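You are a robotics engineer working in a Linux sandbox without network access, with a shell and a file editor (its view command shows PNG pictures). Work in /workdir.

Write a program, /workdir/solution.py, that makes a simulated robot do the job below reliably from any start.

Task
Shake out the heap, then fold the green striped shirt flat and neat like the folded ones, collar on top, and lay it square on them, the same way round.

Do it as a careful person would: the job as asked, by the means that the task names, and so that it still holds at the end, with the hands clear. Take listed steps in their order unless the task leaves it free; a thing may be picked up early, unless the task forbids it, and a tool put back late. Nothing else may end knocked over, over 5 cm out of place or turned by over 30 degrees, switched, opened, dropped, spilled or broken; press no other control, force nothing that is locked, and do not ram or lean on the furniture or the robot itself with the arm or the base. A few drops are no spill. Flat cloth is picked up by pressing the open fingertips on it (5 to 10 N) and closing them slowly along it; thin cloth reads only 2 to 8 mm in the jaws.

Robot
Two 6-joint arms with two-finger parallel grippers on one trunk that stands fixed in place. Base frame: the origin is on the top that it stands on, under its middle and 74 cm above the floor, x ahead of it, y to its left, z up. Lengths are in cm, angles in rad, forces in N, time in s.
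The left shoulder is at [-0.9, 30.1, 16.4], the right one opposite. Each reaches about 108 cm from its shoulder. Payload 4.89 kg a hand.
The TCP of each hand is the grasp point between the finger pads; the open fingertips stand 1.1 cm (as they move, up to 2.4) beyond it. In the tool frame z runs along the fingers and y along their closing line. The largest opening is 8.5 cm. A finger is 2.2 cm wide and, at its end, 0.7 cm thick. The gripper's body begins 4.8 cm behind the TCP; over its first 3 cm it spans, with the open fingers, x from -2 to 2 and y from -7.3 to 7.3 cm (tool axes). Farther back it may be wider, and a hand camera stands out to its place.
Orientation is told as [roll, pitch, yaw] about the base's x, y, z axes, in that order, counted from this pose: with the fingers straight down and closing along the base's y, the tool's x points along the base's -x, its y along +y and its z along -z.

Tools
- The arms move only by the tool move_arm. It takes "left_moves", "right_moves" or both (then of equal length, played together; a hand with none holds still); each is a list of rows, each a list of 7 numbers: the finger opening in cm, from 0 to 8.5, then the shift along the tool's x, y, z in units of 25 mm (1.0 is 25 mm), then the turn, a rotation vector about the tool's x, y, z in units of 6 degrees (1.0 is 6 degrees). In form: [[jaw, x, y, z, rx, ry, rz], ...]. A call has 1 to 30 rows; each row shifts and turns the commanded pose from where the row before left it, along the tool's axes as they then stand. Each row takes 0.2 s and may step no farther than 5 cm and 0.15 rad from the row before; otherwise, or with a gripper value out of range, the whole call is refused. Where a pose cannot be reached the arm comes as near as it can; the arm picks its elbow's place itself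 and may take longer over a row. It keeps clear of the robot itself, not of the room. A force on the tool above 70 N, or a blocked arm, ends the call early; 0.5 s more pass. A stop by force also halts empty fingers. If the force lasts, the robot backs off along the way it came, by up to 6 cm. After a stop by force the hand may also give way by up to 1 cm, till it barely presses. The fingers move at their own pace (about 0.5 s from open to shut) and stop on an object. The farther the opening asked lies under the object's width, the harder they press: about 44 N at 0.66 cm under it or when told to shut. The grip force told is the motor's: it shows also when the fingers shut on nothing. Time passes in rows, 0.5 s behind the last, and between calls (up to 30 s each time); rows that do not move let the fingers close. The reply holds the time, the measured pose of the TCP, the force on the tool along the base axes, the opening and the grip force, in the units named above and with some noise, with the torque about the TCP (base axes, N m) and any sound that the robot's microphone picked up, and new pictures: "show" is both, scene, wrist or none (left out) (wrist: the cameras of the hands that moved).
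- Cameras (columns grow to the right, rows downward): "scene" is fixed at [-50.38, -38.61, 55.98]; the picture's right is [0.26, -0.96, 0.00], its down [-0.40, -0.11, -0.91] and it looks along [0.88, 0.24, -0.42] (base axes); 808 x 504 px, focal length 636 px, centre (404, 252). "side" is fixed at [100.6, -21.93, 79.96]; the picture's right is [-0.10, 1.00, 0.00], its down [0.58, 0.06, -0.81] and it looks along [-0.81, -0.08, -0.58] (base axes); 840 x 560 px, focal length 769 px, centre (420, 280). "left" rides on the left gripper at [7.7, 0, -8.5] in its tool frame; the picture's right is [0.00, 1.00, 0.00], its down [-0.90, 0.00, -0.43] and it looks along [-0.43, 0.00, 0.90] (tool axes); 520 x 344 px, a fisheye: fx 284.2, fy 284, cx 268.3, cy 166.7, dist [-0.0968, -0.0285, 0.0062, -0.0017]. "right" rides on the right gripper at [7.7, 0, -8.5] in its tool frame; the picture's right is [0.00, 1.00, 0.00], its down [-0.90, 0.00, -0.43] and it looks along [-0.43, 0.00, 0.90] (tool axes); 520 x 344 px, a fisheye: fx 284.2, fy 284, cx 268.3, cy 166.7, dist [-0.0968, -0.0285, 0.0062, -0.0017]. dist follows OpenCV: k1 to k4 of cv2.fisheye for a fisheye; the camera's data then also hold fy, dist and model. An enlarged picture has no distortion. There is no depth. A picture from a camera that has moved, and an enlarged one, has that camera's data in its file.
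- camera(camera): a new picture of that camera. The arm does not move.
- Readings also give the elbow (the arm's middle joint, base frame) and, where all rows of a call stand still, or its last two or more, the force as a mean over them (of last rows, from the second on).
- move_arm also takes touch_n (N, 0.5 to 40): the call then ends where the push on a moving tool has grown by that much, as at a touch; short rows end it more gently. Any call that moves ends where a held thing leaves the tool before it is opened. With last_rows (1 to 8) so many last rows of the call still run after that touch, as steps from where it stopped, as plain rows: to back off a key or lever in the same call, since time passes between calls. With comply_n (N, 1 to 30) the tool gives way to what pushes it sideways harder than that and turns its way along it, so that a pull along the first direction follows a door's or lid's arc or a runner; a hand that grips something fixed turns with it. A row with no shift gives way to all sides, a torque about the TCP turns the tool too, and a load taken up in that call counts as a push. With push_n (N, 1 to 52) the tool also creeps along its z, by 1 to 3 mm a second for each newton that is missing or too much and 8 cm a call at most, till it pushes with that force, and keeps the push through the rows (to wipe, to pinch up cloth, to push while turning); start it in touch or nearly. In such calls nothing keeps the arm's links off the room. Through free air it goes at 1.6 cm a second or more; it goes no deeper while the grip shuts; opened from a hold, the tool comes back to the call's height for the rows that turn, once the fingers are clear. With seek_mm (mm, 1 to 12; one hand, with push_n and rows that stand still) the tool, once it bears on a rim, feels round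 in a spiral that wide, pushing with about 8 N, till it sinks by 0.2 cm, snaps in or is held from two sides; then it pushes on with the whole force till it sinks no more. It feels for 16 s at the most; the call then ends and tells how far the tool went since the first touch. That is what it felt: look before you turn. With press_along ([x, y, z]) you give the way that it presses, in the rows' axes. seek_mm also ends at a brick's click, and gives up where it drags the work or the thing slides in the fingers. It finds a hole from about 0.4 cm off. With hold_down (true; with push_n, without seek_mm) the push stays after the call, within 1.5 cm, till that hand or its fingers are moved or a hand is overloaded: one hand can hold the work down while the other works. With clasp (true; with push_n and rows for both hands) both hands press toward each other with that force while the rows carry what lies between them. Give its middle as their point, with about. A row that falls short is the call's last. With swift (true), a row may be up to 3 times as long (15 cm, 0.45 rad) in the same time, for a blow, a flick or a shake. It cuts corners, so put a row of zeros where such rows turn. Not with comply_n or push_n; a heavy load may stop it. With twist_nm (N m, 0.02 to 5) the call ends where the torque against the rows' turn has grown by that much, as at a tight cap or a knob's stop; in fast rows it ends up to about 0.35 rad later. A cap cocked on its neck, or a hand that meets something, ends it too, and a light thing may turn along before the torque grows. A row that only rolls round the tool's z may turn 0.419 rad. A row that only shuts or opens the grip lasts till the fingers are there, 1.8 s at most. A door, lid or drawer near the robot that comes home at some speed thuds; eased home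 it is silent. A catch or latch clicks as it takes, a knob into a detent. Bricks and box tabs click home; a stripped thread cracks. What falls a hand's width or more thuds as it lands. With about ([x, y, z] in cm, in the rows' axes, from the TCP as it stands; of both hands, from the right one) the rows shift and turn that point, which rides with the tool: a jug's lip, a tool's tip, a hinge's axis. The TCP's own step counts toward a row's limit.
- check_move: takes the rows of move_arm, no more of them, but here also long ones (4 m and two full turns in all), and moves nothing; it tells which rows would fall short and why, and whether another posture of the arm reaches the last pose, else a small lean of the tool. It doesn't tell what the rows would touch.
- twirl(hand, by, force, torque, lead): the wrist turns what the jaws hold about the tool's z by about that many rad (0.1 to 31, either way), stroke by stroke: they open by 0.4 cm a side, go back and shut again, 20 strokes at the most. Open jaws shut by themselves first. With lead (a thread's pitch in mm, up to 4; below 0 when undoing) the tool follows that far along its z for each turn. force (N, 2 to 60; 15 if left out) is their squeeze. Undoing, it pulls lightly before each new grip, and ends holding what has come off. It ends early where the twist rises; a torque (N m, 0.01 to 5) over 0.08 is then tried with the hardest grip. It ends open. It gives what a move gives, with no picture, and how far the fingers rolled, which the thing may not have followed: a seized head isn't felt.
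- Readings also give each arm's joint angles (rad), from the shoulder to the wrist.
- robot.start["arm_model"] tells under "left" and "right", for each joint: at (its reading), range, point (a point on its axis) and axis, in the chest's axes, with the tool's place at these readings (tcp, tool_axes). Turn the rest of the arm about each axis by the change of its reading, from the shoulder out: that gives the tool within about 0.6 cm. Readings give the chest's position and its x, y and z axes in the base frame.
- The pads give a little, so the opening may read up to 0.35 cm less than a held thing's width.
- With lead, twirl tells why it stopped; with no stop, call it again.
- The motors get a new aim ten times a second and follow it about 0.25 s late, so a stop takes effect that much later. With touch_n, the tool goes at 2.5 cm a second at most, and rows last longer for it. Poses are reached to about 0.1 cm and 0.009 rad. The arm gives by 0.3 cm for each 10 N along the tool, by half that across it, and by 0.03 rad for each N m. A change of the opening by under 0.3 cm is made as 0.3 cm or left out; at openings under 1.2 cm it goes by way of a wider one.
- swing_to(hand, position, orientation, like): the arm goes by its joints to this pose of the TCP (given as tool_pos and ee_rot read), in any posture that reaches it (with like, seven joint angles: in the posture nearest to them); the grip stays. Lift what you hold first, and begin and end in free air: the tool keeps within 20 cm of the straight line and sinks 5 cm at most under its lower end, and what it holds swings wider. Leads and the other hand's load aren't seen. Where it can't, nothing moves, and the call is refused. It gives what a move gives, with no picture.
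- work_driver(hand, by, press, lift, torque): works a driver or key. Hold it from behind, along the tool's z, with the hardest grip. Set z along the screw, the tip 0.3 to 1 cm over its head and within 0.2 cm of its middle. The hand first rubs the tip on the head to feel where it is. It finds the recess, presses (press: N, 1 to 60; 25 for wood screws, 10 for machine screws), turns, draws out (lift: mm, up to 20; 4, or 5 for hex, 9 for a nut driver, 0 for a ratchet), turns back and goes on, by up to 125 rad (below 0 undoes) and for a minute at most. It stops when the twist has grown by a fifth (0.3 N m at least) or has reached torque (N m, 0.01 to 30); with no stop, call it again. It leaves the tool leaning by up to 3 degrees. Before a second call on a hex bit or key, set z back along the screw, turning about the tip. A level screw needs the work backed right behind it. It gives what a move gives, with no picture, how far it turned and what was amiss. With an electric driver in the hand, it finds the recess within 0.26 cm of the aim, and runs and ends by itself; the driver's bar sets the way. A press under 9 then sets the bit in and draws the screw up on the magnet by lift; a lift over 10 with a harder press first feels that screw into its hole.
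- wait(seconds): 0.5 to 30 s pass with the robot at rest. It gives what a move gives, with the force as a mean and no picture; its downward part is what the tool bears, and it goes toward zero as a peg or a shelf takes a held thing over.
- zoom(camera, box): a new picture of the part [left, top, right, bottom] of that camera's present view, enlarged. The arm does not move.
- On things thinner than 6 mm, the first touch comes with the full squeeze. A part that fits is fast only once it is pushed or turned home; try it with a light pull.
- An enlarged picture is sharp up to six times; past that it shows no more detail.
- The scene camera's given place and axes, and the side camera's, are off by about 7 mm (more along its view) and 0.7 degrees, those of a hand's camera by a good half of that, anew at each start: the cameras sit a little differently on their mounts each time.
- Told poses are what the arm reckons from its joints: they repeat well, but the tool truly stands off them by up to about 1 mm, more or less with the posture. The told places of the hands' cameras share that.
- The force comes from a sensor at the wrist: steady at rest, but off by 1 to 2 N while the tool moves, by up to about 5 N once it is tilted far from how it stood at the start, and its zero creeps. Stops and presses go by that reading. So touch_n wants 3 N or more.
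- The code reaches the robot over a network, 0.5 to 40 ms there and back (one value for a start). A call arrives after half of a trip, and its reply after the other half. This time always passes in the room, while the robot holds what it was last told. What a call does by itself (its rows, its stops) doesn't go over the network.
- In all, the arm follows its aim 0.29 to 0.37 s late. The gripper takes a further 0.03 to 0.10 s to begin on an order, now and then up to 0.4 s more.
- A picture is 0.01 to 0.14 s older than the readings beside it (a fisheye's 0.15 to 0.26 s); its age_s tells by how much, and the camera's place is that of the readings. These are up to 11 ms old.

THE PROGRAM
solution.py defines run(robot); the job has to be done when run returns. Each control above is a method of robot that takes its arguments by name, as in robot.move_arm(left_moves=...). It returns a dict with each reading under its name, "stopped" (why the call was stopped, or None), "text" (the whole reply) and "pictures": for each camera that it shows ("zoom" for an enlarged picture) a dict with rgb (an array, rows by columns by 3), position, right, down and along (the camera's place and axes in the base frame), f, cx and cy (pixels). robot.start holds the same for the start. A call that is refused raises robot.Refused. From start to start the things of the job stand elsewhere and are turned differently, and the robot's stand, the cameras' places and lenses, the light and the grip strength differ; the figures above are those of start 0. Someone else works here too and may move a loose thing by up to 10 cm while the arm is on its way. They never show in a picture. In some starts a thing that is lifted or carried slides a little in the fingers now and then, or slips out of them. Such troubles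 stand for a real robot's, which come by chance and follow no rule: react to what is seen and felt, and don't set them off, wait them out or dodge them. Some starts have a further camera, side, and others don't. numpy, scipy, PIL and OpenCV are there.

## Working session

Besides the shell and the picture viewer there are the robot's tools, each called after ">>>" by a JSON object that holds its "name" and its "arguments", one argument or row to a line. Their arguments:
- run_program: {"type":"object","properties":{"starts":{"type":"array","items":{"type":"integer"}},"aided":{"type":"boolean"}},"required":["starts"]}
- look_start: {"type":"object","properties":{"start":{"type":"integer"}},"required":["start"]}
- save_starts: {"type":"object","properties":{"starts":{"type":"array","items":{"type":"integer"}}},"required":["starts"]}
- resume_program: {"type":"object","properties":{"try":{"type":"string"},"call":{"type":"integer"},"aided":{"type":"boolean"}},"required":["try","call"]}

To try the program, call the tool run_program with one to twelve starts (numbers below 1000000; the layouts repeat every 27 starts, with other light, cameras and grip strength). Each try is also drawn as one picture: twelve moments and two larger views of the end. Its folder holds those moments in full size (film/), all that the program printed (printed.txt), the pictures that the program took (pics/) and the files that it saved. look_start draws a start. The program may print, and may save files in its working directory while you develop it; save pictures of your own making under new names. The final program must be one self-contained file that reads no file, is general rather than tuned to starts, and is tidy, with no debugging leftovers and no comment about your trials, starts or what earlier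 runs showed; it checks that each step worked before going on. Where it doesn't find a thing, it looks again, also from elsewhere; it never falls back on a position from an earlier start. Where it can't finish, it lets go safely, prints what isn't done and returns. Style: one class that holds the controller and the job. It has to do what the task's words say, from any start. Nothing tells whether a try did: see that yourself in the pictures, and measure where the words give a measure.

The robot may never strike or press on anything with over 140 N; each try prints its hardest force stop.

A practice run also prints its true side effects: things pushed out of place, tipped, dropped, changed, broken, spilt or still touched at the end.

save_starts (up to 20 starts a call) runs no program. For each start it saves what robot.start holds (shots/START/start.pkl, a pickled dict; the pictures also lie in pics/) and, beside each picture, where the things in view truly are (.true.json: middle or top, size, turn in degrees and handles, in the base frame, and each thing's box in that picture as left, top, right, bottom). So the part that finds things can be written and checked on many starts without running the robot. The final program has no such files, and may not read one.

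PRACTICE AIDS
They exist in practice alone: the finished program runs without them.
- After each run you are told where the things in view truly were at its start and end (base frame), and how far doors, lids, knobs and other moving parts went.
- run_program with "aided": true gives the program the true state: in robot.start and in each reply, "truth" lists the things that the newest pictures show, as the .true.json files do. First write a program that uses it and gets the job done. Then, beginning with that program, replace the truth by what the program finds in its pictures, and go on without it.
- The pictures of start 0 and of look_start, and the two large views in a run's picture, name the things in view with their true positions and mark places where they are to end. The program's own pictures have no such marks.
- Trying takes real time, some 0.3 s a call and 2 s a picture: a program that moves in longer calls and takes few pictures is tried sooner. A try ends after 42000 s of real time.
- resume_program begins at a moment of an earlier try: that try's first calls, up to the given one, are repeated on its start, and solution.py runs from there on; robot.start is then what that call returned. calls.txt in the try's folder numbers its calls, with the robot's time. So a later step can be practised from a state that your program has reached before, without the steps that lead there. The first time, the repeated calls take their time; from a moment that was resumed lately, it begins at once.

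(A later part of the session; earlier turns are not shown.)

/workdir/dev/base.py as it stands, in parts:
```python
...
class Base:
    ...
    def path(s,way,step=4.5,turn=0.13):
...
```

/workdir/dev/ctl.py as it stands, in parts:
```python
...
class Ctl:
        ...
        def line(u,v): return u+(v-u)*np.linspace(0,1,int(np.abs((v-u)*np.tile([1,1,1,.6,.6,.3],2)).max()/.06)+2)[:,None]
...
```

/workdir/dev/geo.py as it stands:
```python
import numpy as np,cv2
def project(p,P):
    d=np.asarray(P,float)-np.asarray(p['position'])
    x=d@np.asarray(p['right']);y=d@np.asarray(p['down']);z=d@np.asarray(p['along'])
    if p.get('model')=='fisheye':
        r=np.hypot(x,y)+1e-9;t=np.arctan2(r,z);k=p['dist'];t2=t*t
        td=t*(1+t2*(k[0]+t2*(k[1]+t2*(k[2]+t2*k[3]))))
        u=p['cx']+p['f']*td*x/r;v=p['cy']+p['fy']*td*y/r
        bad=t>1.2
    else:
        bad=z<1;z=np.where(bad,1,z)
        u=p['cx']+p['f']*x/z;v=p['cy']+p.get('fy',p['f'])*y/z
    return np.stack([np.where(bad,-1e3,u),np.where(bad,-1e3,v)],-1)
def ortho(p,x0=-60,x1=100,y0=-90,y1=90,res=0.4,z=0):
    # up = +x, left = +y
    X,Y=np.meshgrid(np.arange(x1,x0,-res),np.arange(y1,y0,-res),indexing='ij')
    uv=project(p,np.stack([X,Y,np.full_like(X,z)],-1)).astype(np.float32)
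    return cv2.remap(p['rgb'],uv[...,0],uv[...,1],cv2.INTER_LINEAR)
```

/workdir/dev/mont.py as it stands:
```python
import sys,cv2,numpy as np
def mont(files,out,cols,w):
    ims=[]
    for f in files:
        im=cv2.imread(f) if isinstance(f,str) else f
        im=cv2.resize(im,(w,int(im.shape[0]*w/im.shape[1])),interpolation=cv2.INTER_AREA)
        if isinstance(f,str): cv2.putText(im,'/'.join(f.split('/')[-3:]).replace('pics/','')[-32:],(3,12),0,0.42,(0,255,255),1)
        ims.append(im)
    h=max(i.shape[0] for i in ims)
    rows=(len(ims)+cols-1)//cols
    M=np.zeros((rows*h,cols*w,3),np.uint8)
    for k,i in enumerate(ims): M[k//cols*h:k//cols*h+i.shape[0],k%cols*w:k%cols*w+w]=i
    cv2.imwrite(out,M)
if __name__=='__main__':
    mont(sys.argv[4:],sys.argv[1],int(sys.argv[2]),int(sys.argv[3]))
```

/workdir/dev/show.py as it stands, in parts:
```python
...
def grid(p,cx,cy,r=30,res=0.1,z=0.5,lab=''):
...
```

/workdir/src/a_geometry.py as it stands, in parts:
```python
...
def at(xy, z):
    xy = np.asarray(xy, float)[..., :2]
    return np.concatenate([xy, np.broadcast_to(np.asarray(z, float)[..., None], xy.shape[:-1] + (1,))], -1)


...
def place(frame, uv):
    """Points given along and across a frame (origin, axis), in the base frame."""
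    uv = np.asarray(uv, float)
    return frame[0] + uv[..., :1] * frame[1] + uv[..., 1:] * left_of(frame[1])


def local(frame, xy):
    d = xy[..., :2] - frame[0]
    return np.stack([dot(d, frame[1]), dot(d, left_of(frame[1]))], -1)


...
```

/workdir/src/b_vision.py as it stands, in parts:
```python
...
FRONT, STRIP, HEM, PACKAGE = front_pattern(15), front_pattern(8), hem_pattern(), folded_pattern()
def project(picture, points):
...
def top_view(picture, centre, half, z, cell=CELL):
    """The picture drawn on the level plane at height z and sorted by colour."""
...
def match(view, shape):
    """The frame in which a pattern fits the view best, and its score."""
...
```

View /tmp/a.jpg

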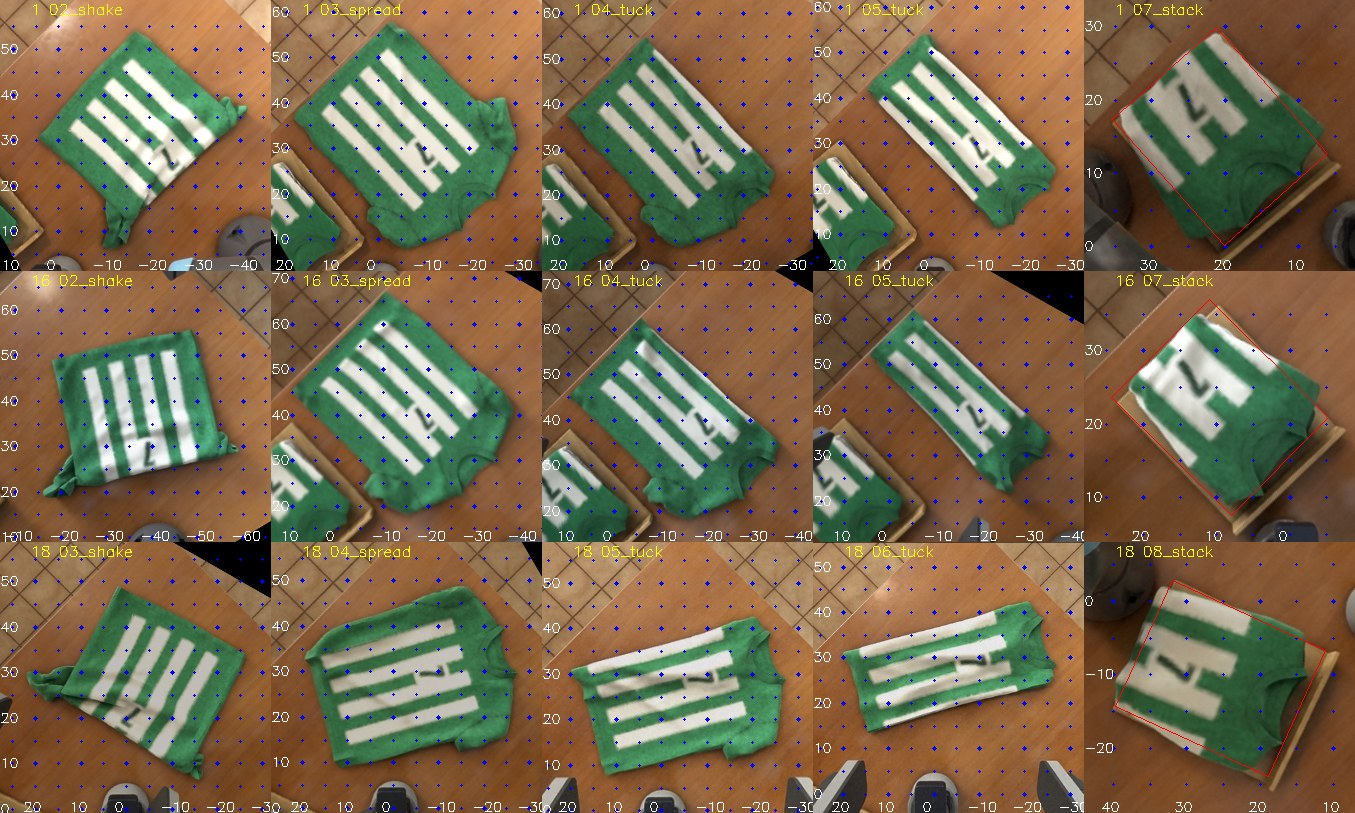

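View /tmp/b.jpg

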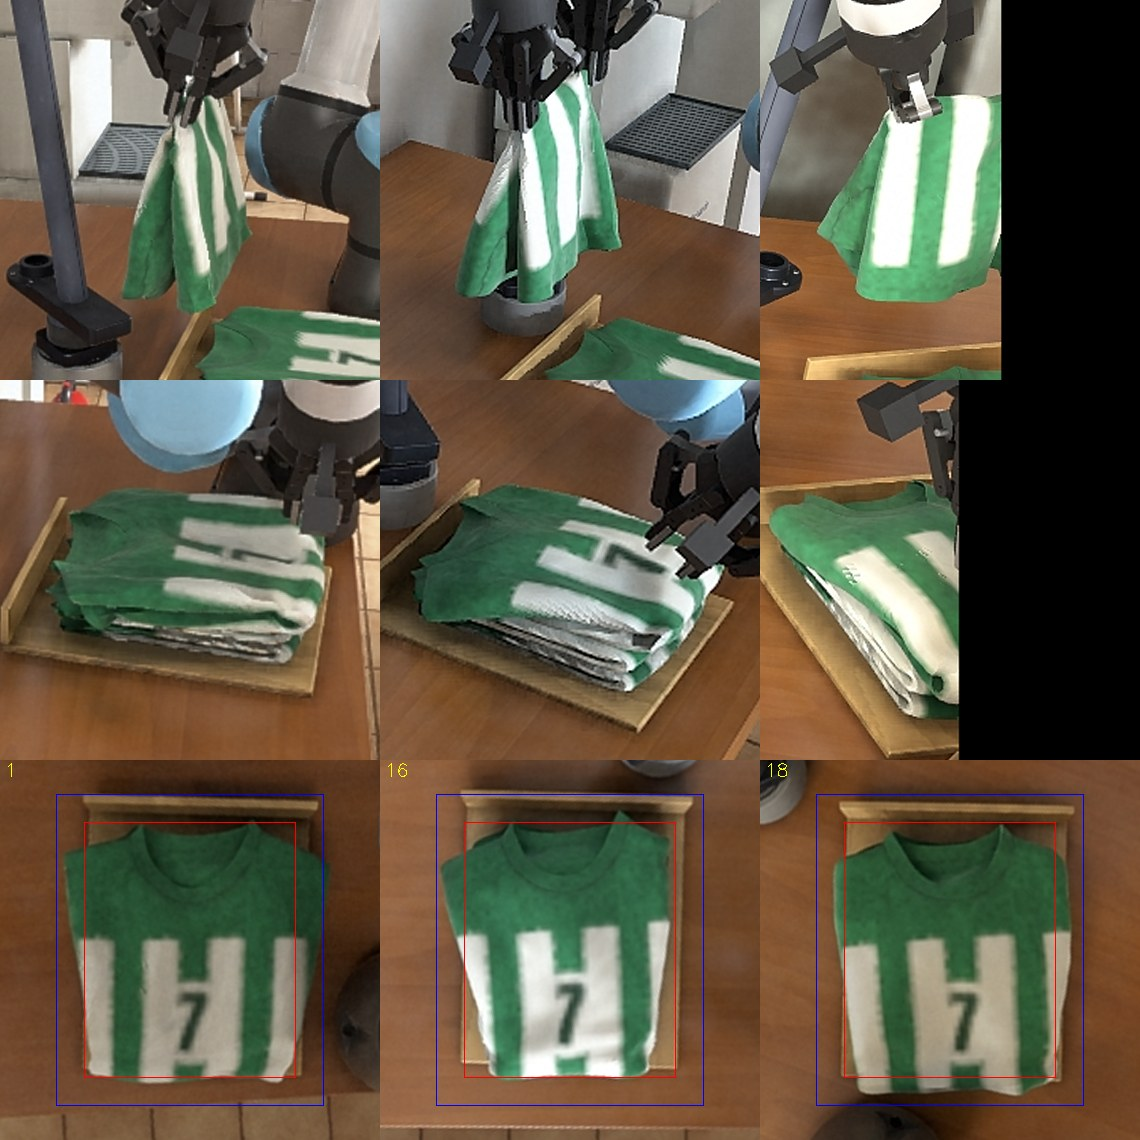

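View /tmp/c.jpg

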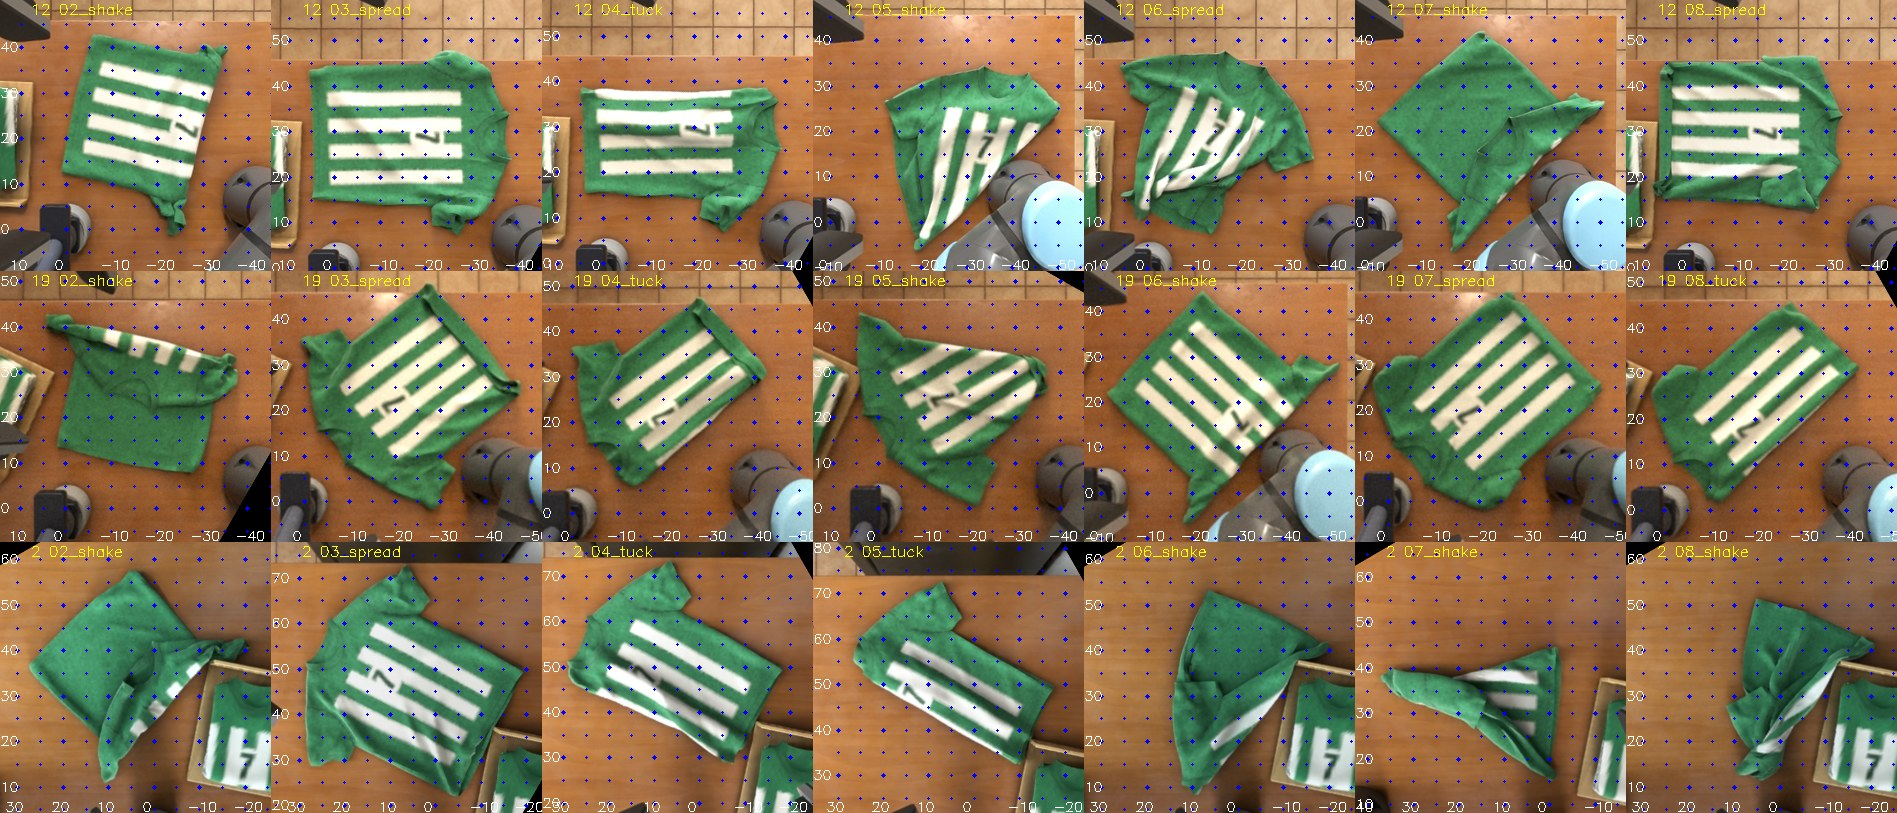

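View /workdir/start0/pics/000_side.png

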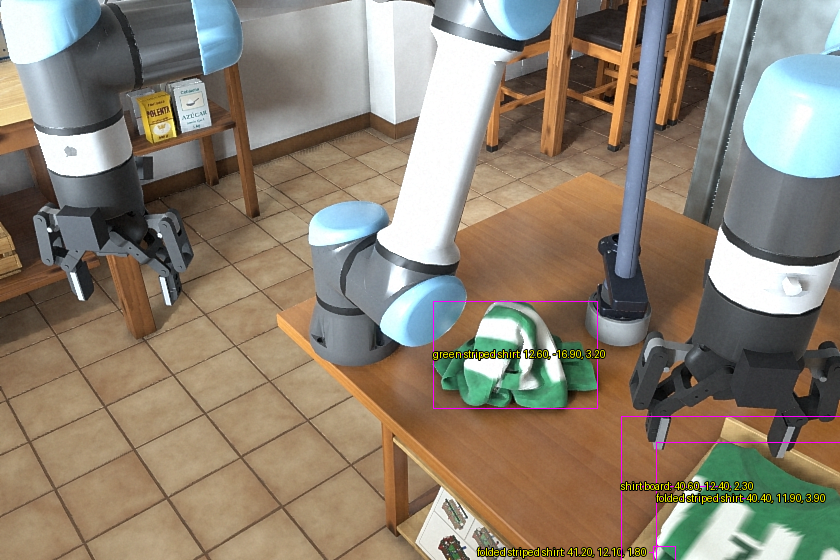

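```bash
cd /workdir; for n in 1 16 18; do echo == $n; cut -d'|' -f1 runs/012_start$n/log.txt | grep -E "cost|shut|hang|laid" | cut -c1-170; done; tail -3 runs/012_start18/log.txt | cut -c1-600; which gcc g++ cc clang; python -c "import numba" ; python -c "import mujoco"; cat shots/1/pics/000_side.true.json | python -c "import json,sys; d=json.load(sys.stdin); [print(t) for t in d['things']]"
```

```text
== 1
[shake cost 0.8 left sw0 [0 0]/[0 0] right sw0 [0 0]/[0 0]] t=6 r=31 
[shut True] t=17 r=190 l:[ 27.8 -13.    2.6] w=0.4 g=48 F=[ 1 -1  7] r:[ 48.1 -16.6   2.8] w=0.33 g=48 F=[1 1 6] 
[hang] t=24 r=439 l:[32.3 11.9 47.4] w=0.4 g=48 F=[0 0 0] r:[ 59.8 -15.7  47.5] w=0.33 g=47 F=[0 1 0] 
[laid] t=29 r=563 l:[  8.7 -11.3   3.9] w=0.4 g=47 F=[0 0 0] r:[ 36.5 -38.8   3.8] w=0.33 g=48 F=[0 0 1] 
[spread cost 0.8 right sw0 [0 0]/[-15   0] left sw0 [0 0]/[-15   0]] t=34 r=618 
[shut True] t=47 r=767 l:[33.7  0.5  2.6] w=0.43 g=13 F=[-2  1  6] r:[ 51.4 -15.6   2.7] w=0.23 g=48 F=[2 1 5] 
[hang] t=52 r=927 l:[  4.6 -15.7  52.3] w=0.43 g=13 F=[ 1 -1  0] r:[ 24.2 -33.7  52. ] w=0.23 g=48 F=[-2  3 -2] 
[laid] t=57 r=1067 l:[37.4 17.2  3.6] w=0.43 g=12 F=[ 1 -1  0] r:[56.3 -1.6  3.7] w=0.23 g=48 F=[-2  2 -1] 
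[tuck cost 0.7 left sw0 [0 0]/[ 0 45] right sw0 [15  0]/[ 0 45]] t=62 r=1108 
[shut True] t=71 r=1179 l:[51.1  0.6  2.6] w=0.36 g=17 F=[ 0 -2  4] r:[ 26.3 -22.6   2.8] w=0.36 g=18 F=[1 0 3] 
[laid] t=76 r=1270 l:[52.9 -1.1  3.3] w=0.36 g=15 F=[ 0 -1  2] r:[ 27.8 -24.8   3.2] w=0.33 g=17 F=[ 0  3 -2] 
[tuck cost 1.0 left sw0 [0 0]/[  0 -30] right sw0 [0 0]/[  0 -30]] t=82 r=1305 
[shut True] t=95 r=1430 l:[41.4 11.2  2.6] w=0.36 g=10 F=[-3  0  7] r:[ 16.3 -12.2   2.6] w=0.49 g=7 F=[-2  1  9] 
[laid] t=100 r=1554 l:[40.2 12.8  3.7] w=0.36 g=9 F=[ 0  0 -1] r:[ 14.8 -10.8   3.7] w=0.43 g=6 F=[ 0 -1  2] 
[stack cost 3.3 right sw0 [15  0]/[ 30 -13] left sw0 [0 0]/[ 30 -26]] t=113 r=1613 
[shut True] t=124 r=1726 l:[28.2 -0.9  2.8] w=0.63 g=23 F=[ 2 -2  9] r:[ 38.9 -11.6   2.9] w=0.63 g=10 F=[-1  3 10] 
[hang] t=128 r=1858 l:[-0.2 15.9 34. ] w=0.53 g=48 F=[0 0 1] r:[10.5  6.2 33.8] w=0.56 g=6 F=[ 1  2 -1] 
[laid] t=132 r=2135 l:[19.6 32.7  8.7] w=0.43 g=48 F=[ 0 -2  1] r:[28.6 21.5  8.8] w=0.56 g=6 F=[-1  2 -2] 
== 16
[shake cost 0.9 left sw0 [0 0]/[15  0] right sw0 [0 0]/[0 0]] t=6 r=30 
[shut True] t=18 r=218 l:[ 40.9 -23.1   2.7] w=0.4 g=12 F=[ 2 -1  6] r:[ 60.2 -30.    2.9] w=0.48 g=38 F=[2 0 5] 
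[hang] t=27 r=509 l:[ 52.3 -10.   47.4] w=0.35 g=11 F=[ 0  0 -1] r:[ 62.4 -47.6  47.3] w=0.45 g=38 F=[ 0  0 -1] 
[laid] t=31 r=624 l:[ 20.3 -17.9   3.8] w=0.35 g=11 F=[-1  0  0] r:[ 30.4 -56.1   4.1] w=0.45 g=38 F=[1 0 1] 
[spread cost 1.9 right sw0 [0 0]/[-15   0] left sw0 [0 0]/[-15   0]] t=38 r=690 
[shut True] t=52 r=874 l:[ 48.3 -21.8   2.6] w=0.4 g=12 F=[0 1 5] r:[ 53.6 -45.4   2.7] w=0.4 g=6 F=[ 0 -2  5] 
[hang] t=58 r=1030 l:[ 12.9 -25.   52.2] w=0.4 g=11 F=[ 1 -2 -1] r:[ 32.1 -43.6  52.1] w=0.35 g=6 F=[0 0 1] 
[laid] t=63 r=1153 l:[45.8  8.   3.7] w=0.4 g=11 F=[ 2 -2  0] r:[ 64.5 -10.8   3.7] w=0.4 g=6 F=[-2  1  0] 
[tuck cost 0.5 left sw0 [0 0]/[ 0 30] right sw0 [0 0]/[ 0 45]] t=68 r=1187 
[shut True] t=77 r=1268 l:[59.5 -5.7  2.6] w=0.4 g=8 F=[ 0 -1  6] r:[ 36.8 -31.9   2.7] w=0.35 g=14 F=[ 0 -1  3] 
[laid] t=82 r=1374 l:[61.1 -7.1  3.7] w=0.35 g=7 F=[1 1 1] r:[ 38.7 -33.5   3.3] w=0.32 g=13 F=[ 0  0 -3] 
[tuck cost 0.7 left sw0 [0 0]/[  0 -45] right sw0 [15  0]/[  0 -45]] t=88 r=1414 
[shut True] t=102 r=1585 l:[51.6  1.2  2.6] w=0.4 g=12 F=[-2  2  7] r:[ 26.8 -22.3   2.8] w=0.32 g=12 F=[0 0 4] 
[laid] t=107 r=1716 l:[49.8  3.1  3.4] w=0.35 g=10 F=[-2 -1 -1] r:[ 24.7 -20.7   3.2] w=0.29 g=10 F=[0 1 1] 
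[stack cost 1.7 right sw0 [15  0]/[ 15 -29] left sw0 [0 0]/[  0 -30]] t=116 r=1762 
[shut True] t=126 r=1873 l:[38.4 -9.7  2.7] w=0.77 g=9 F=[-2  2 18] r:[ 49.  -19.8   2.6] w=0.4 g=38 F=[ 0 -4 12] 
[hang] t=130 r=1962 l:[ 6.2  3.2 33.9] w=0.35 g=38 F=[0 0 0] r:[16.7 -7.4 34. ] w=0.4 g=38 F=[ 1  0 -1] 
[laid] t=134 r=2083 l:[25.2 22.7  8.9] w=0.35 g=38 F=[-1  0  1] r:[35.9 12.1  8.8] w=0.35 g=38 F=[ 1 -2  1] 
== 18
[shake cost 3.4 left sw-45 [11 11]/[0 0] right sw0 [0 0]/[  0 -15]] t=10 r=48 
[shut True] t=28 r=229 l:[11.5  4.9  2.8] w=0.36 g=29 F=[ 1 -2  9] r:[30.3 -5.3  2.8] w=0.33 g=39 F=[-2  1  7] 
[hang] t=38 r=554 l:[56.   2.9 47.4] w=0.36 g=28 F=[0 0 0] r:[ 36.6 -30.8  47.4] w=0.24 g=39 F=[ 0  0 -1] 
[laid] t=42 r=664 l:[27.6 19.3  3.7] w=0.36 g=29 F=[1 0 0] r:[  7.6 -14.1   3.6] w=0.24 g=39 F=[1 0 1] 
[spread cost 1.8 right sw0 [0 0]/[-15   0] left sw0 [0 0]/[0 0]] t=49 r=725 
[shut True] t=68 r=895 l:[45.6 -2.1  2.7] w=0.27 g=5 F=[0 3 5] r:[ 36.  -20.4   2.7] w=0.36 g=14 F=[-1 -1  4] 
[hang] t=76 r=1112 l:[ 22.4 -31.   52. ] w=0.27 g=5 F=[2 2 0] r:[ 44.5 -26.4  52.1] w=0.33 g=14 F=[-2 -2  0] 
[laid] t=81 r=1203 l:[ 9.8 12.5  3.8] w=0.27 g=5 F=[1 0 0] r:[31.6 19.1  3.9] w=0.33 g=14 F=[-1  0  1] 
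[tuck cost 0.2 left sw0 [0 0]/[ 0 30] right sw0 [0 0]/[ 0 30]] t=86 r=1233 
[shut True] t=95 r=1330 l:[30.3 16.5  2.8] w=0.57 g=4 F=[2 0 5] r:[ 40.4 -18.5   2.7] w=0.39 g=13 F=[ 2 -1  6] 
[laid] t=100 r=1445 l:[32.2 17.2  3.6] w=0.27 g=38 F=[0 0 0] r:[ 42.3 -17.8   3.7] w=0.39 g=12 F=[1 0 0] 
[tuck cost 1.5 left sw0 [0 0]/[  0 -30] right sw0 [15  0]/[0 0]] t=106 r=1479 
[shut True] t=118 r=1591 l:[16.1 13.1  2.7] w=0.36 g=7 F=[-2  1  6] r:[ 25.4 -21.8   2.8] w=0.36 g=8 F=[-1  0  4] 
[laid] t=123 r=1711 l:[14.1 12.6  3.6] w=0.33 g=6 F=[0 1 0] r:[ 24.7 -22.3   4. ] w=0.36 g=6 F=[0 0 0] 
[stack cost 7.3 right sw0 [15  0]/[ 0 30] left sw0 [0 0]/[-30   0]] t=133 r=1760 
[shut True] t=144 r=1889 l:[21.1 -4.5  2.8] w=0.39 g=39 F=[2 2 9] r:[35.8 -0.4  2.9] w=0.51 g=39 F=[-2 -1 12] 
[hang] t=150 r=2328 l:[-22.6  16.   34.3] w=0.33 g=38 F=[1 0 0] r:[-8.2 10.3 33.4] w=0.45 g=39 F=[1 0 0] 
[laid] t=154 r=2532 l:[-13.8  38.    8.8] w=0.33 g=39 F=[0 0 1] r:[-0.3 30.7  8.9] w=0.39 g=39 F=[-1 -1  0] 
[laid] t=154 r=2532 l:[-13.8  38.    8.8] w=0.33 g=39 F=[0 0 1] r:[-0.3 30.7  8.9] w=0.39 g=39 F=[-1 -1  0] | own [[-7.2, 19.1, 6.0], [-19.0, 26.0, 6.3], [-13.1, 21.3, 5.0], [-9.2, 22.6, 6.4]] neck [-14.0, 15.4, 5.1] open 0.3 top 9.1
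[free] t=156 r=2571 | own [[-7.4, 18.9, 6.0], [-19.0, 25.8, 6.2], [-13.1, 21.3, 5.0], [-9.2, 22.5, 6.4]] neck [-14.0, 15.4, 5.1] open 0.31 top 8.9
[look stack] t=161 r=2651 | own [[-7.4, 18.9, 6.0], [-19.0, 25.8, 6.2], [-13.1, 21.3, 5.0], [-9.2, 22.5, 6.4]] neck [-14.0, 15.4, 5.1] open 0.31 top 8.9
{'name': 'green striped shirt', 'centre': [38.2, -15.6, 3.2], 'corners': [[28.2, -19.8, 0.2], [50.4, -17.2, 0.3], [48.9, -11.7, 0.4], [26.3, -10.9, 0.9]], 'top_z': 11.1, 'own_corners': [[43.4, -9.5, 0.1], [38.9, -15.3, 0.1], [27.6, -12.3, 0.1], [47.6, -16.9, 0.1]], 'lies_open': 0.21, 'neck': [30.8, -20.1, 0.5], 'box': [365, 376, 522, 518]}which: no gcc in (/usr/local/sbin:/usr/local/bin:/usr/sbin:/usr/bin:/sbin:/bin)
which: no g++ in (/usr/local/sbin:/usr/local/bin:/usr/sbin:/usr/bin:/sbin:/bin)
which: no cc in (/usr/local/sbin:/usr/local/bin:/usr/sbin:/usr/bin:/sbin:/bin)
which: no clang in (/usr/local/sbin:/usr/local/bin:/usr/sbin:/usr/bin:/sbin:/bin)
Traceback (most recent call last):
  File "<string>", line 1, in <module>
    import numba
ModuleNotFoundError: No module named 'numba'
```

```bash
cd /workdir; sed -n 1,200p dev/batch3.py | cut -c1-220 | head -120; ls runs/011_start15 runs/010_start15
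```

```text
import sys; sys.path.insert(0,'/workdir/dev')
from moves import *
import traceback
MOCK='mock' in os.getcwd()
CFG=[(51,-28.3,-15)]*3+[(52,-26,-38)]*2+[(52,-26,-32)]
def run(robot):
    s=Ctl(robot)
    try: job(s)
    except Exception: print(traceback.format_exc()[-(60 if MOCK else 400):])
def do(s,t,name,w0=3.,shake=False,hands=None,step=4.3,**kw):
    t0=time.time(); p=s.plan(t,hands)
    if p is None: raise Stuck('no plan '+name)
    msg=f"{name} cost {p[0]:.1f} cpu {time.time()-t0:.1f} "+' '.join(f"{h} {np.degrees(o['layer'][0]):.0f} {o['tilt'][1]} {o['tilt'][-2]}" for h,o in p[1].items())
    print(msg) if MOCK else s.note(msg)
    s.pinch(p,w0,**kw); n=len(t.points); a=2
    if hasattr(t,'hang'):
        s.carry(p,2,t.hang+1,step=4.8); a=t.hang+1
        if shake: s.shift(list(p[1]),[-10*UP,0*UP,-10*UP,0*UP,0*UP],step=14,swift=True)
        s.note('hang'); s.robot.camera(camera='side')
    s.carry(p,a,n-1,step=step); s.let_go(p); s.robot.camera(camera='side')
def job(s):
    v=startno()//27; t=s.truth(); c=vec(*t['centre'][:2]); S=np.array(t['own_corners'])[2:,:2]
    pc=vec(25,5.3); pn=heading(np.radians(220)); s.pile=(pc,pn); X=vec(1,0); Y=vec(0,1)
    G=S+2*unit(c-S)
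    d=X if v==5 else -X; e=vec(68 if v==5 else 36,-34)
    do(s,lay_track(G,[e+19.5*Y,e-19.5*Y],d,drag_profile(29,45,4),roll=15,weight=.3),'P1',3.5,shake=True,hands=[HANDS])
    s.look(vec(54,-34),'P1'); t=s.truth(); C=np.array(t['own_corners'])[:,:2]; neck=vec(*t['neck'][:2])
    if MOCK: C=np.array([[62,-50],[60,-19]]) if v<5 else np.array([[43,-50],[43,-19]]); neck=vec(58,-34)
    b=unit(C[1]-C[0]); a=left_of(b)*(-1 if v==5 else 1); up=v>=3
    cx,cy,an=eval(os.environ['CFG']) if 'CFG' in os.environ else CFG[v]; A=heading(np.radians(an))*(-1 if up else 1); o=vec(cx,cy)-21*A; Y=heading(np.radians(an+90))
    if v==5:
        G=np.array([neck+4.3*a+10.5*b,neck+4.3*a-10.5*b]); e=o+39*A
        do(s,lay_track(G,[e+10.5*Y,e-10.5*Y],A,drag_profile(38,46,5),swivels=(0.,)),'X',3.,hands=[HANDS],light=.15)
    else:
        G=np.array([C[1]-2.3*b+2.2*a,C[0]+2.3*b+2.2*a]); w=np.linalg.norm(G[0]-G[1])/2+.2; e=o+3*A
        do(s,lay_track(G,[e+w*Y,e-w*Y],-A,drag_profile(39,46,5),roll=[30,45,0,30,45][v]),'P2',3.,hands=[HANDS])
    pic=s.look(o+22*A,'P2'); t=s.truth(); C=np.array(t['own_corners'])[:,:2]; neck=vec(*t['neck'][:2])
    if not MOCK:
        A=unit(neck-C[:2].mean(0)); m=C[:2].mean(0); o=neck-A*np.linalg.norm(neck-m)
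        P=cloth_points(s,pic,o+22*A); top=np.percentile((P-o)@A,99.7)
    else: top=42.5
    B=left_of(A); W=lambda u,w:o+u*A+w*B
    s.note(f'frame {o} {A} top {top}')
    for side in (1,-1):
        if MOCK: sl=W(30,22*side); edge=15.7
        else:
            C=np.array(s.truth()['own_corners'])[:,:2]; sl=C[2:][np.argmax(side*(C[2:]-o)@B)]; edge=np.max(side*(C[:2]-o)@B)
        if v<3:
            w0=2.6 if v!=1 else 3; us,vs=(sl-o)@A,side*(sl-o)@B
            uv=np.array([[3.,edge-1.8],[us-.3,vs-2.5] if v<2 else [35,14.2]])
            inner=uv[:,1]-(1 if v==1 else w0/2-.2)
            G=[W(u,side*x) for u,x in uv]; E=[W(u,side*(2*8.7-x+1.2-(1 if v==1 else 0))) for u,x in zip(uv[:,0],inner)]
            do(s,fold_track(G,E,-side*B,roll=[45,45,15][v],swivels=(np.pi/2 if v==1 else 0.,)),'side',w0,toward=None if v==1 else -side*B,step=2.5)
        elif v==4:
            G=np.array([W(3,9*side),W(37,9*side)])
            tr=lay_track(G,G-side*B*.5,side*B,[(3,33),(4,30),(11,23.5),(17.5,17),(17.5,15),(11,10.5),(5,5.5),(1,2.3),(0,1.8)],swivels=(0.,),roll=45)
            do(s,tr,'ulay',3.,step=3); break
        else:
            G=[W(3,9*side),W(36,9*side)]
            do(s,tuck_track(G,side*B,[6,10.5],roll=45 if v==3 else 30),'tuck',3.,toward=-side*B,step=2.5)
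        if side==1: s.look(W(22,0),'P3')
    pic=s.look(W(22,0),'P4')
    if not MOCK:
        m,A,size=box_of(cloth_points(s,pic,W(22,0),z=1.),A); B=left_of(A); top=size[0]; o=m-A*top/2; s.note(f'strip {m} {A} {size}')
    pb=left_of(pn); fold=pc-pn*11.4; uf=top-22.5
    def to_pile(G,A,up,L,inside,w0,name,floor=.6):
        # A: direction from the fold to the collar; up: collar half on top
        e=fold+pn*inside; sgn=1 if up else -1
        if len(G)==2:
            w=np.linalg.norm(G[0]-G[1])/2; E=[e+pb*w*sgn,e-pb*w*sgn]; tr=[lay_track(G,E,-pn,drag_profile(L,L+10,2,5.3),floor=floor,swivels=(0.,),roll=30)]
        else:
            turn=wrap(bearing(pn)-bearing(A*sgn)); tr=[lay_track(G,[e],-pn,drag_profile(L,L+10,2,5.3),azimuth=bearing(A),turn=turn,floor=floor,swivels=(0.,),roll=45)]
        do(s,tr[0],name,w0,step=3.5)
    if v<2:
        if v==0: ug=top-4; G=[W(ug,6.5),W(ug,-6.5)]; ue=2*(uf+0)-(ug-1.3)+1.3+4; d=-A
        else: ug=3; G=[W(ug,6.5),W(ug,-6.5)]; ue=2*uf-(ug+1.3)-1.3; d=A
        if v==0: ue=(uf+2)-22.5+4+1.3
        do(s,fold_track(G,[W(ue,6.5),W(ue,-6.5)],d,floor=.6,zend=2.8,rise=.8,roll=45),'half',3.5,toward=d,step=3.5)
        cen=W(uf+2-11 if v==0 else uf+11,0); pic=s.look(cen,'P5')
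        if MOCK: m,size=cen,(22.5,18)
        else: m,A,size=box_of(cloth_points(s,pic,cen,z=1.5),A); B=left_of(A); s.note(f'pack {m} {A} {size}')
        if v==0: to_pile(np.array([m+A*(size[0]/2-2.7)]),-A,True,18,4.5,5.,'pile',1.3)
        else:
            g=m-A*(size[0]/2-2.7); to_pile(np.array([g+6.3*B,g-6.3*B]),A,False,18,4.5,5.,'pile',1.3)
    elif v==2:
        ug=top-4; G=np.array([W(ug,6.5),W(ug,-6.5)]); L=ug-1.7; e=pc+pn*(11.4-5); hem=2*22.3-5-1.5-L
        pr=[(b-5,z) for b,z in ((hem-2,L+9),(hem-2,L+5.5),(13,5.5+L-(13-hem)),(21,5.5+L-(21-hem)),(19,18),(13,13),(8,9.5),(5,8))]
        do(s,lay_track(G,[e-pb*6.5,e+pb*6.5],pn,pr,floor=.6,swivels=(0.,),roll=45),'ulay',3.5,step=3.5)
    else:
        ug=uf-.5
        to_pile(np.array([W(ug,6.3),W(ug,-6.3)] if v==3 else [W(ug,0)]),A,True,21,1.8,4.,'pile')
    s.look(pc,'end',height=45)
runs/010_start15:
calls.txt
film
film.png
log.txt
pics
printed.txt
solution.py
top.pkl

runs/011_start15:
01_P1.pkl
02_P2.pkl
03_P3.pkl
04_P4.pkl
05_P5.pkl
06_end.pkl
calls.txt
film
film.png
log.txt
pics
printed.txt
solution.py
```

```bash
cd /workdir; cat dev/show.py | head -40; python - <<'E'
import sys,glob,os; sys.path.insert(0,'/workdir/dev')
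from show import *
rows=[]
for n in (15,42,69,96,123,150):
    ims=[]
    for f in sorted(glob.glob(f'/workdir/runs/011_start{n}/0[2-9]_*.pkl')):
        p=pickle.load(open(f,'rb')); end='end' in f
        c=(25,5.3) if end else (52,-27); k=.65 if end else 1
        ims.append(grid(p,c[0],c[1],30*k,.24*k,7 if end else .5,lab=f'{n} '+os.path.basename(f)[:-4])[:249,:249])
    rows.append(np.hstack(ims))
w=max(r.shape[1] for r in rows)
cv2.imwrite('/tmp/a.jpg',np.vstack([np.pad(r,((0,0),(0,w-r.shape[1]),(0,0))) for r in rows]),[1,88])
E
```

```text
import sys,pickle;sys.path.insert(0,'/workdir/dev')
from geo import *
from mont import mont
def grid(p,cx,cy,r=30,res=0.1,z=0.5,lab=''):
    if isinstance(p,str): lab=p.split('runs/')[-1]; p=pickle.load(open(p,'rb'))
    o=ortho(p,cx-r,cx+r,cy-r,cy+r,res,z)[...,::-1].copy()
    for x in range(int(np.ceil((cx-r)/5))*5,int(cx+r),5):
        for y in range(int(np.ceil((cy-r)/5))*5,int(cy+r),5):
            u=(int((cy+r-y)/res),int((cx+r-x)/res)); cv2.circle(o,u,2 if x%10==0 and y%10==0 else 1,(255,0,0),-1)
        if x%10==0: cv2.putText(o,str(x),(0,int((cx+r-x)/res)+4),0,.45,(255,255,255),1)
    for y in range(int(np.ceil((cy-r)/10))*10,int(cy+r),10): cv2.putText(o,str(y),(int((cy+r-y)/res)-12,o.shape[0]-4),0,.45,(255,255,255),1)
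    cv2.putText(o,lab,(30,14),0,.5,(0,255,255),1)
    return o
```

View /tmp/a.jpg

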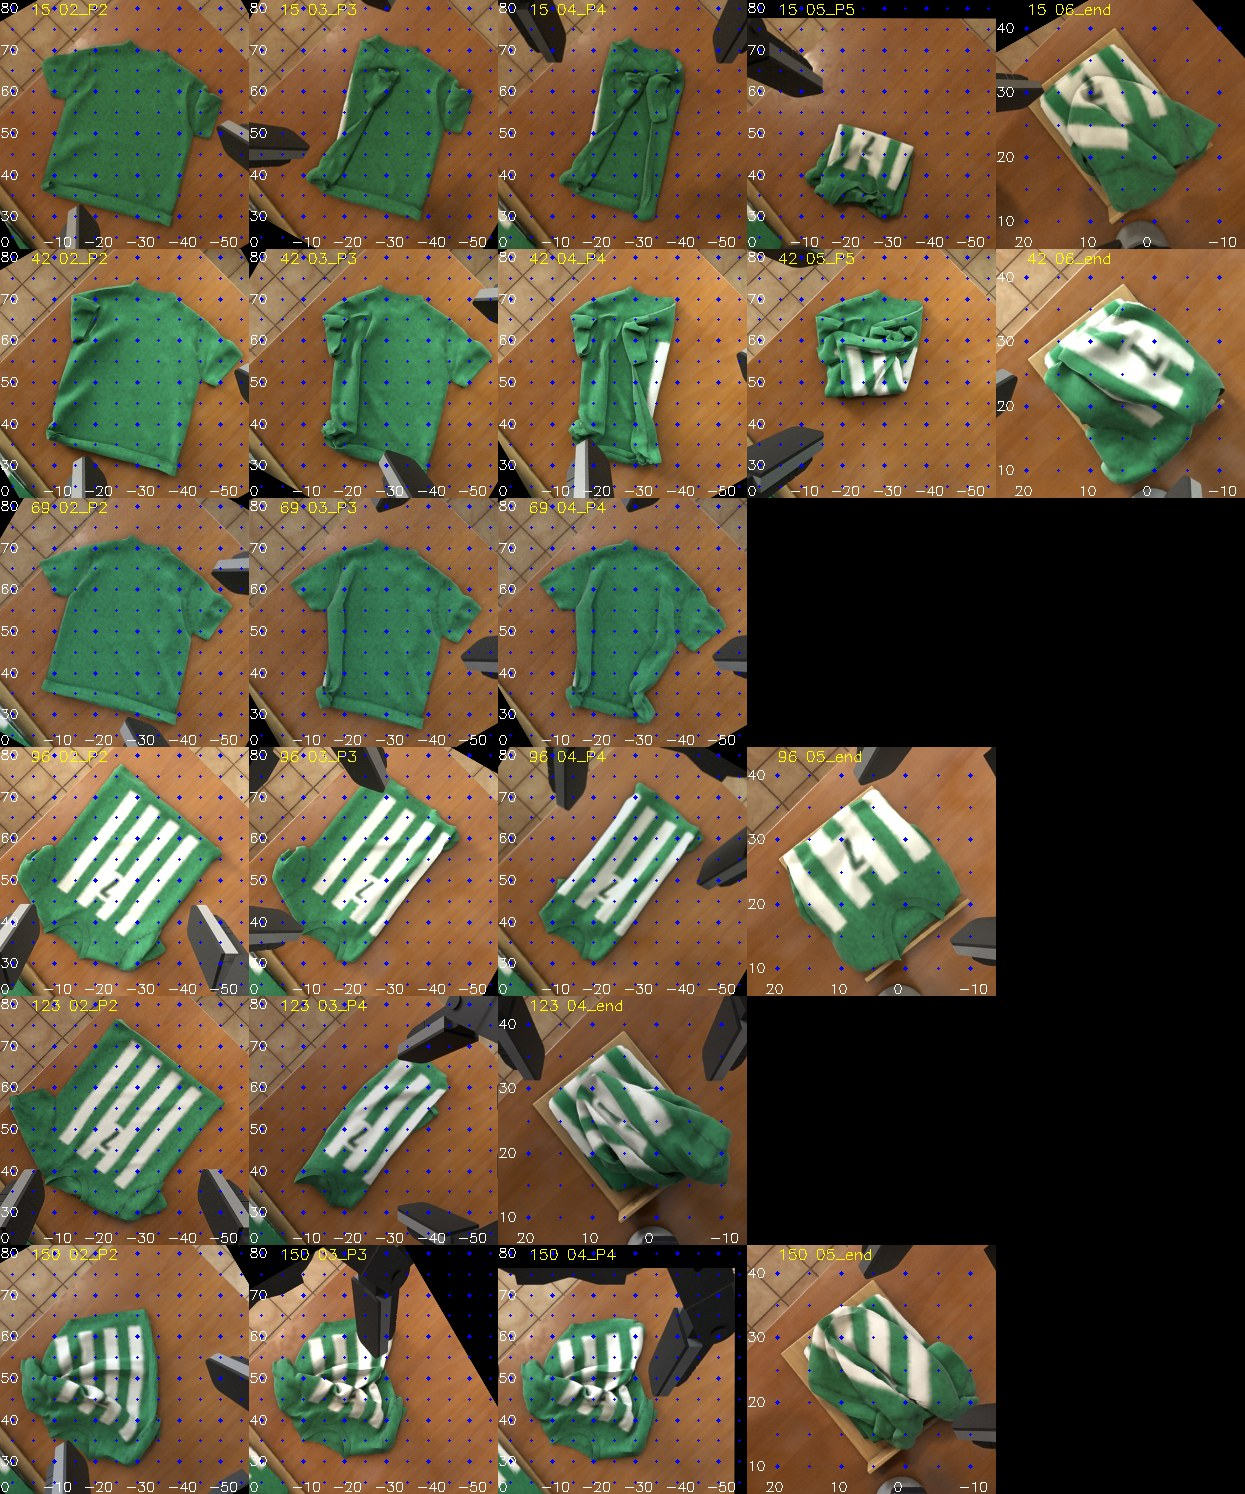

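```bash
cd /workdir; python - <<'E'
import json,glob,pickle,sys
import numpy as np
exec(open('src/a_geometry.py').read()+open('src/b_vision.py').read())
ims=[]
for n in (1,16,18):
    T=[t for f in glob.glob(f'shots/{n}/pics/*.true.json') for t in json.load(open(f))['things'] if 'folded' in t['name'] or 'board' in t['name']]
    seen=set()
    p=pickle.load(open(glob.glob(f'runs/012_start{n}/*_pile.pkl')[-1],'rb'))
    fr,sc=match(top_view(p['fish'],p['spot'],36,5),PACKAGE)
    for t in T:
        k=json.dumps({a:b for a,b in t.items() if a!='box'})
        if k in seen: continue
        seen.add(k); 
        print(n,t['name'],{a:(local(fr,np.array(b)).round(1).tolist() if a in('centre','corners','own_corners','neck') else b) for a,b in t.items() if a not in('box','name')})
    XY=place(fr,grid(-16,16,-16,16,.07)[::-1,::-1]); u,v=project(p,at(XY,5)); im=cv2.remap(p['rgb'],u.astype('f'),v.astype('f'),2)[...,::-1].copy()
    for k in range(-15,16):
        y=int((16-k)/.07); cv2.line(im,(0,y),(14 if k%5==0 else 6,y),(0,255,255),1); cv2.line(im,(y,0),(y,14 if k%5==0 else 6),(0,255,255),1)
    ims.append(im); print(local(fr,np.array(p['position'])).round(1),p['position'][2])
cv2.imwrite('/tmp/a.jpg',np.hstack(ims))
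E
cat runs/012_start18/printed.txt | head -20
```

```text
[-0.2  0.2] 57.99
16 folded striped shirt {'centre': [1.2, 0.2], 'size': [18.9, 22.9, 2.1], 'yaw': 135.0, 'tilt': 0, 'foot_top_z': [2.9, 5.0]}
16 folded striped shirt {'centre': [0.6, -0.5], 'size': [18.9, 22.9, 2.1], 'yaw': 132.0, 'tilt': 0, 'foot_top_z': [0.8, 2.9]}
16 shirt board {'centre': [1.4, -0.4], 'size': [22.0, 26.6, 4.5], 'yaw': 134.0, 'tilt': 0, 'foot_top_z': [0.0, 4.5]}
[0.4 0.3] 47.97
[-0.3  0. ] 47.81
```

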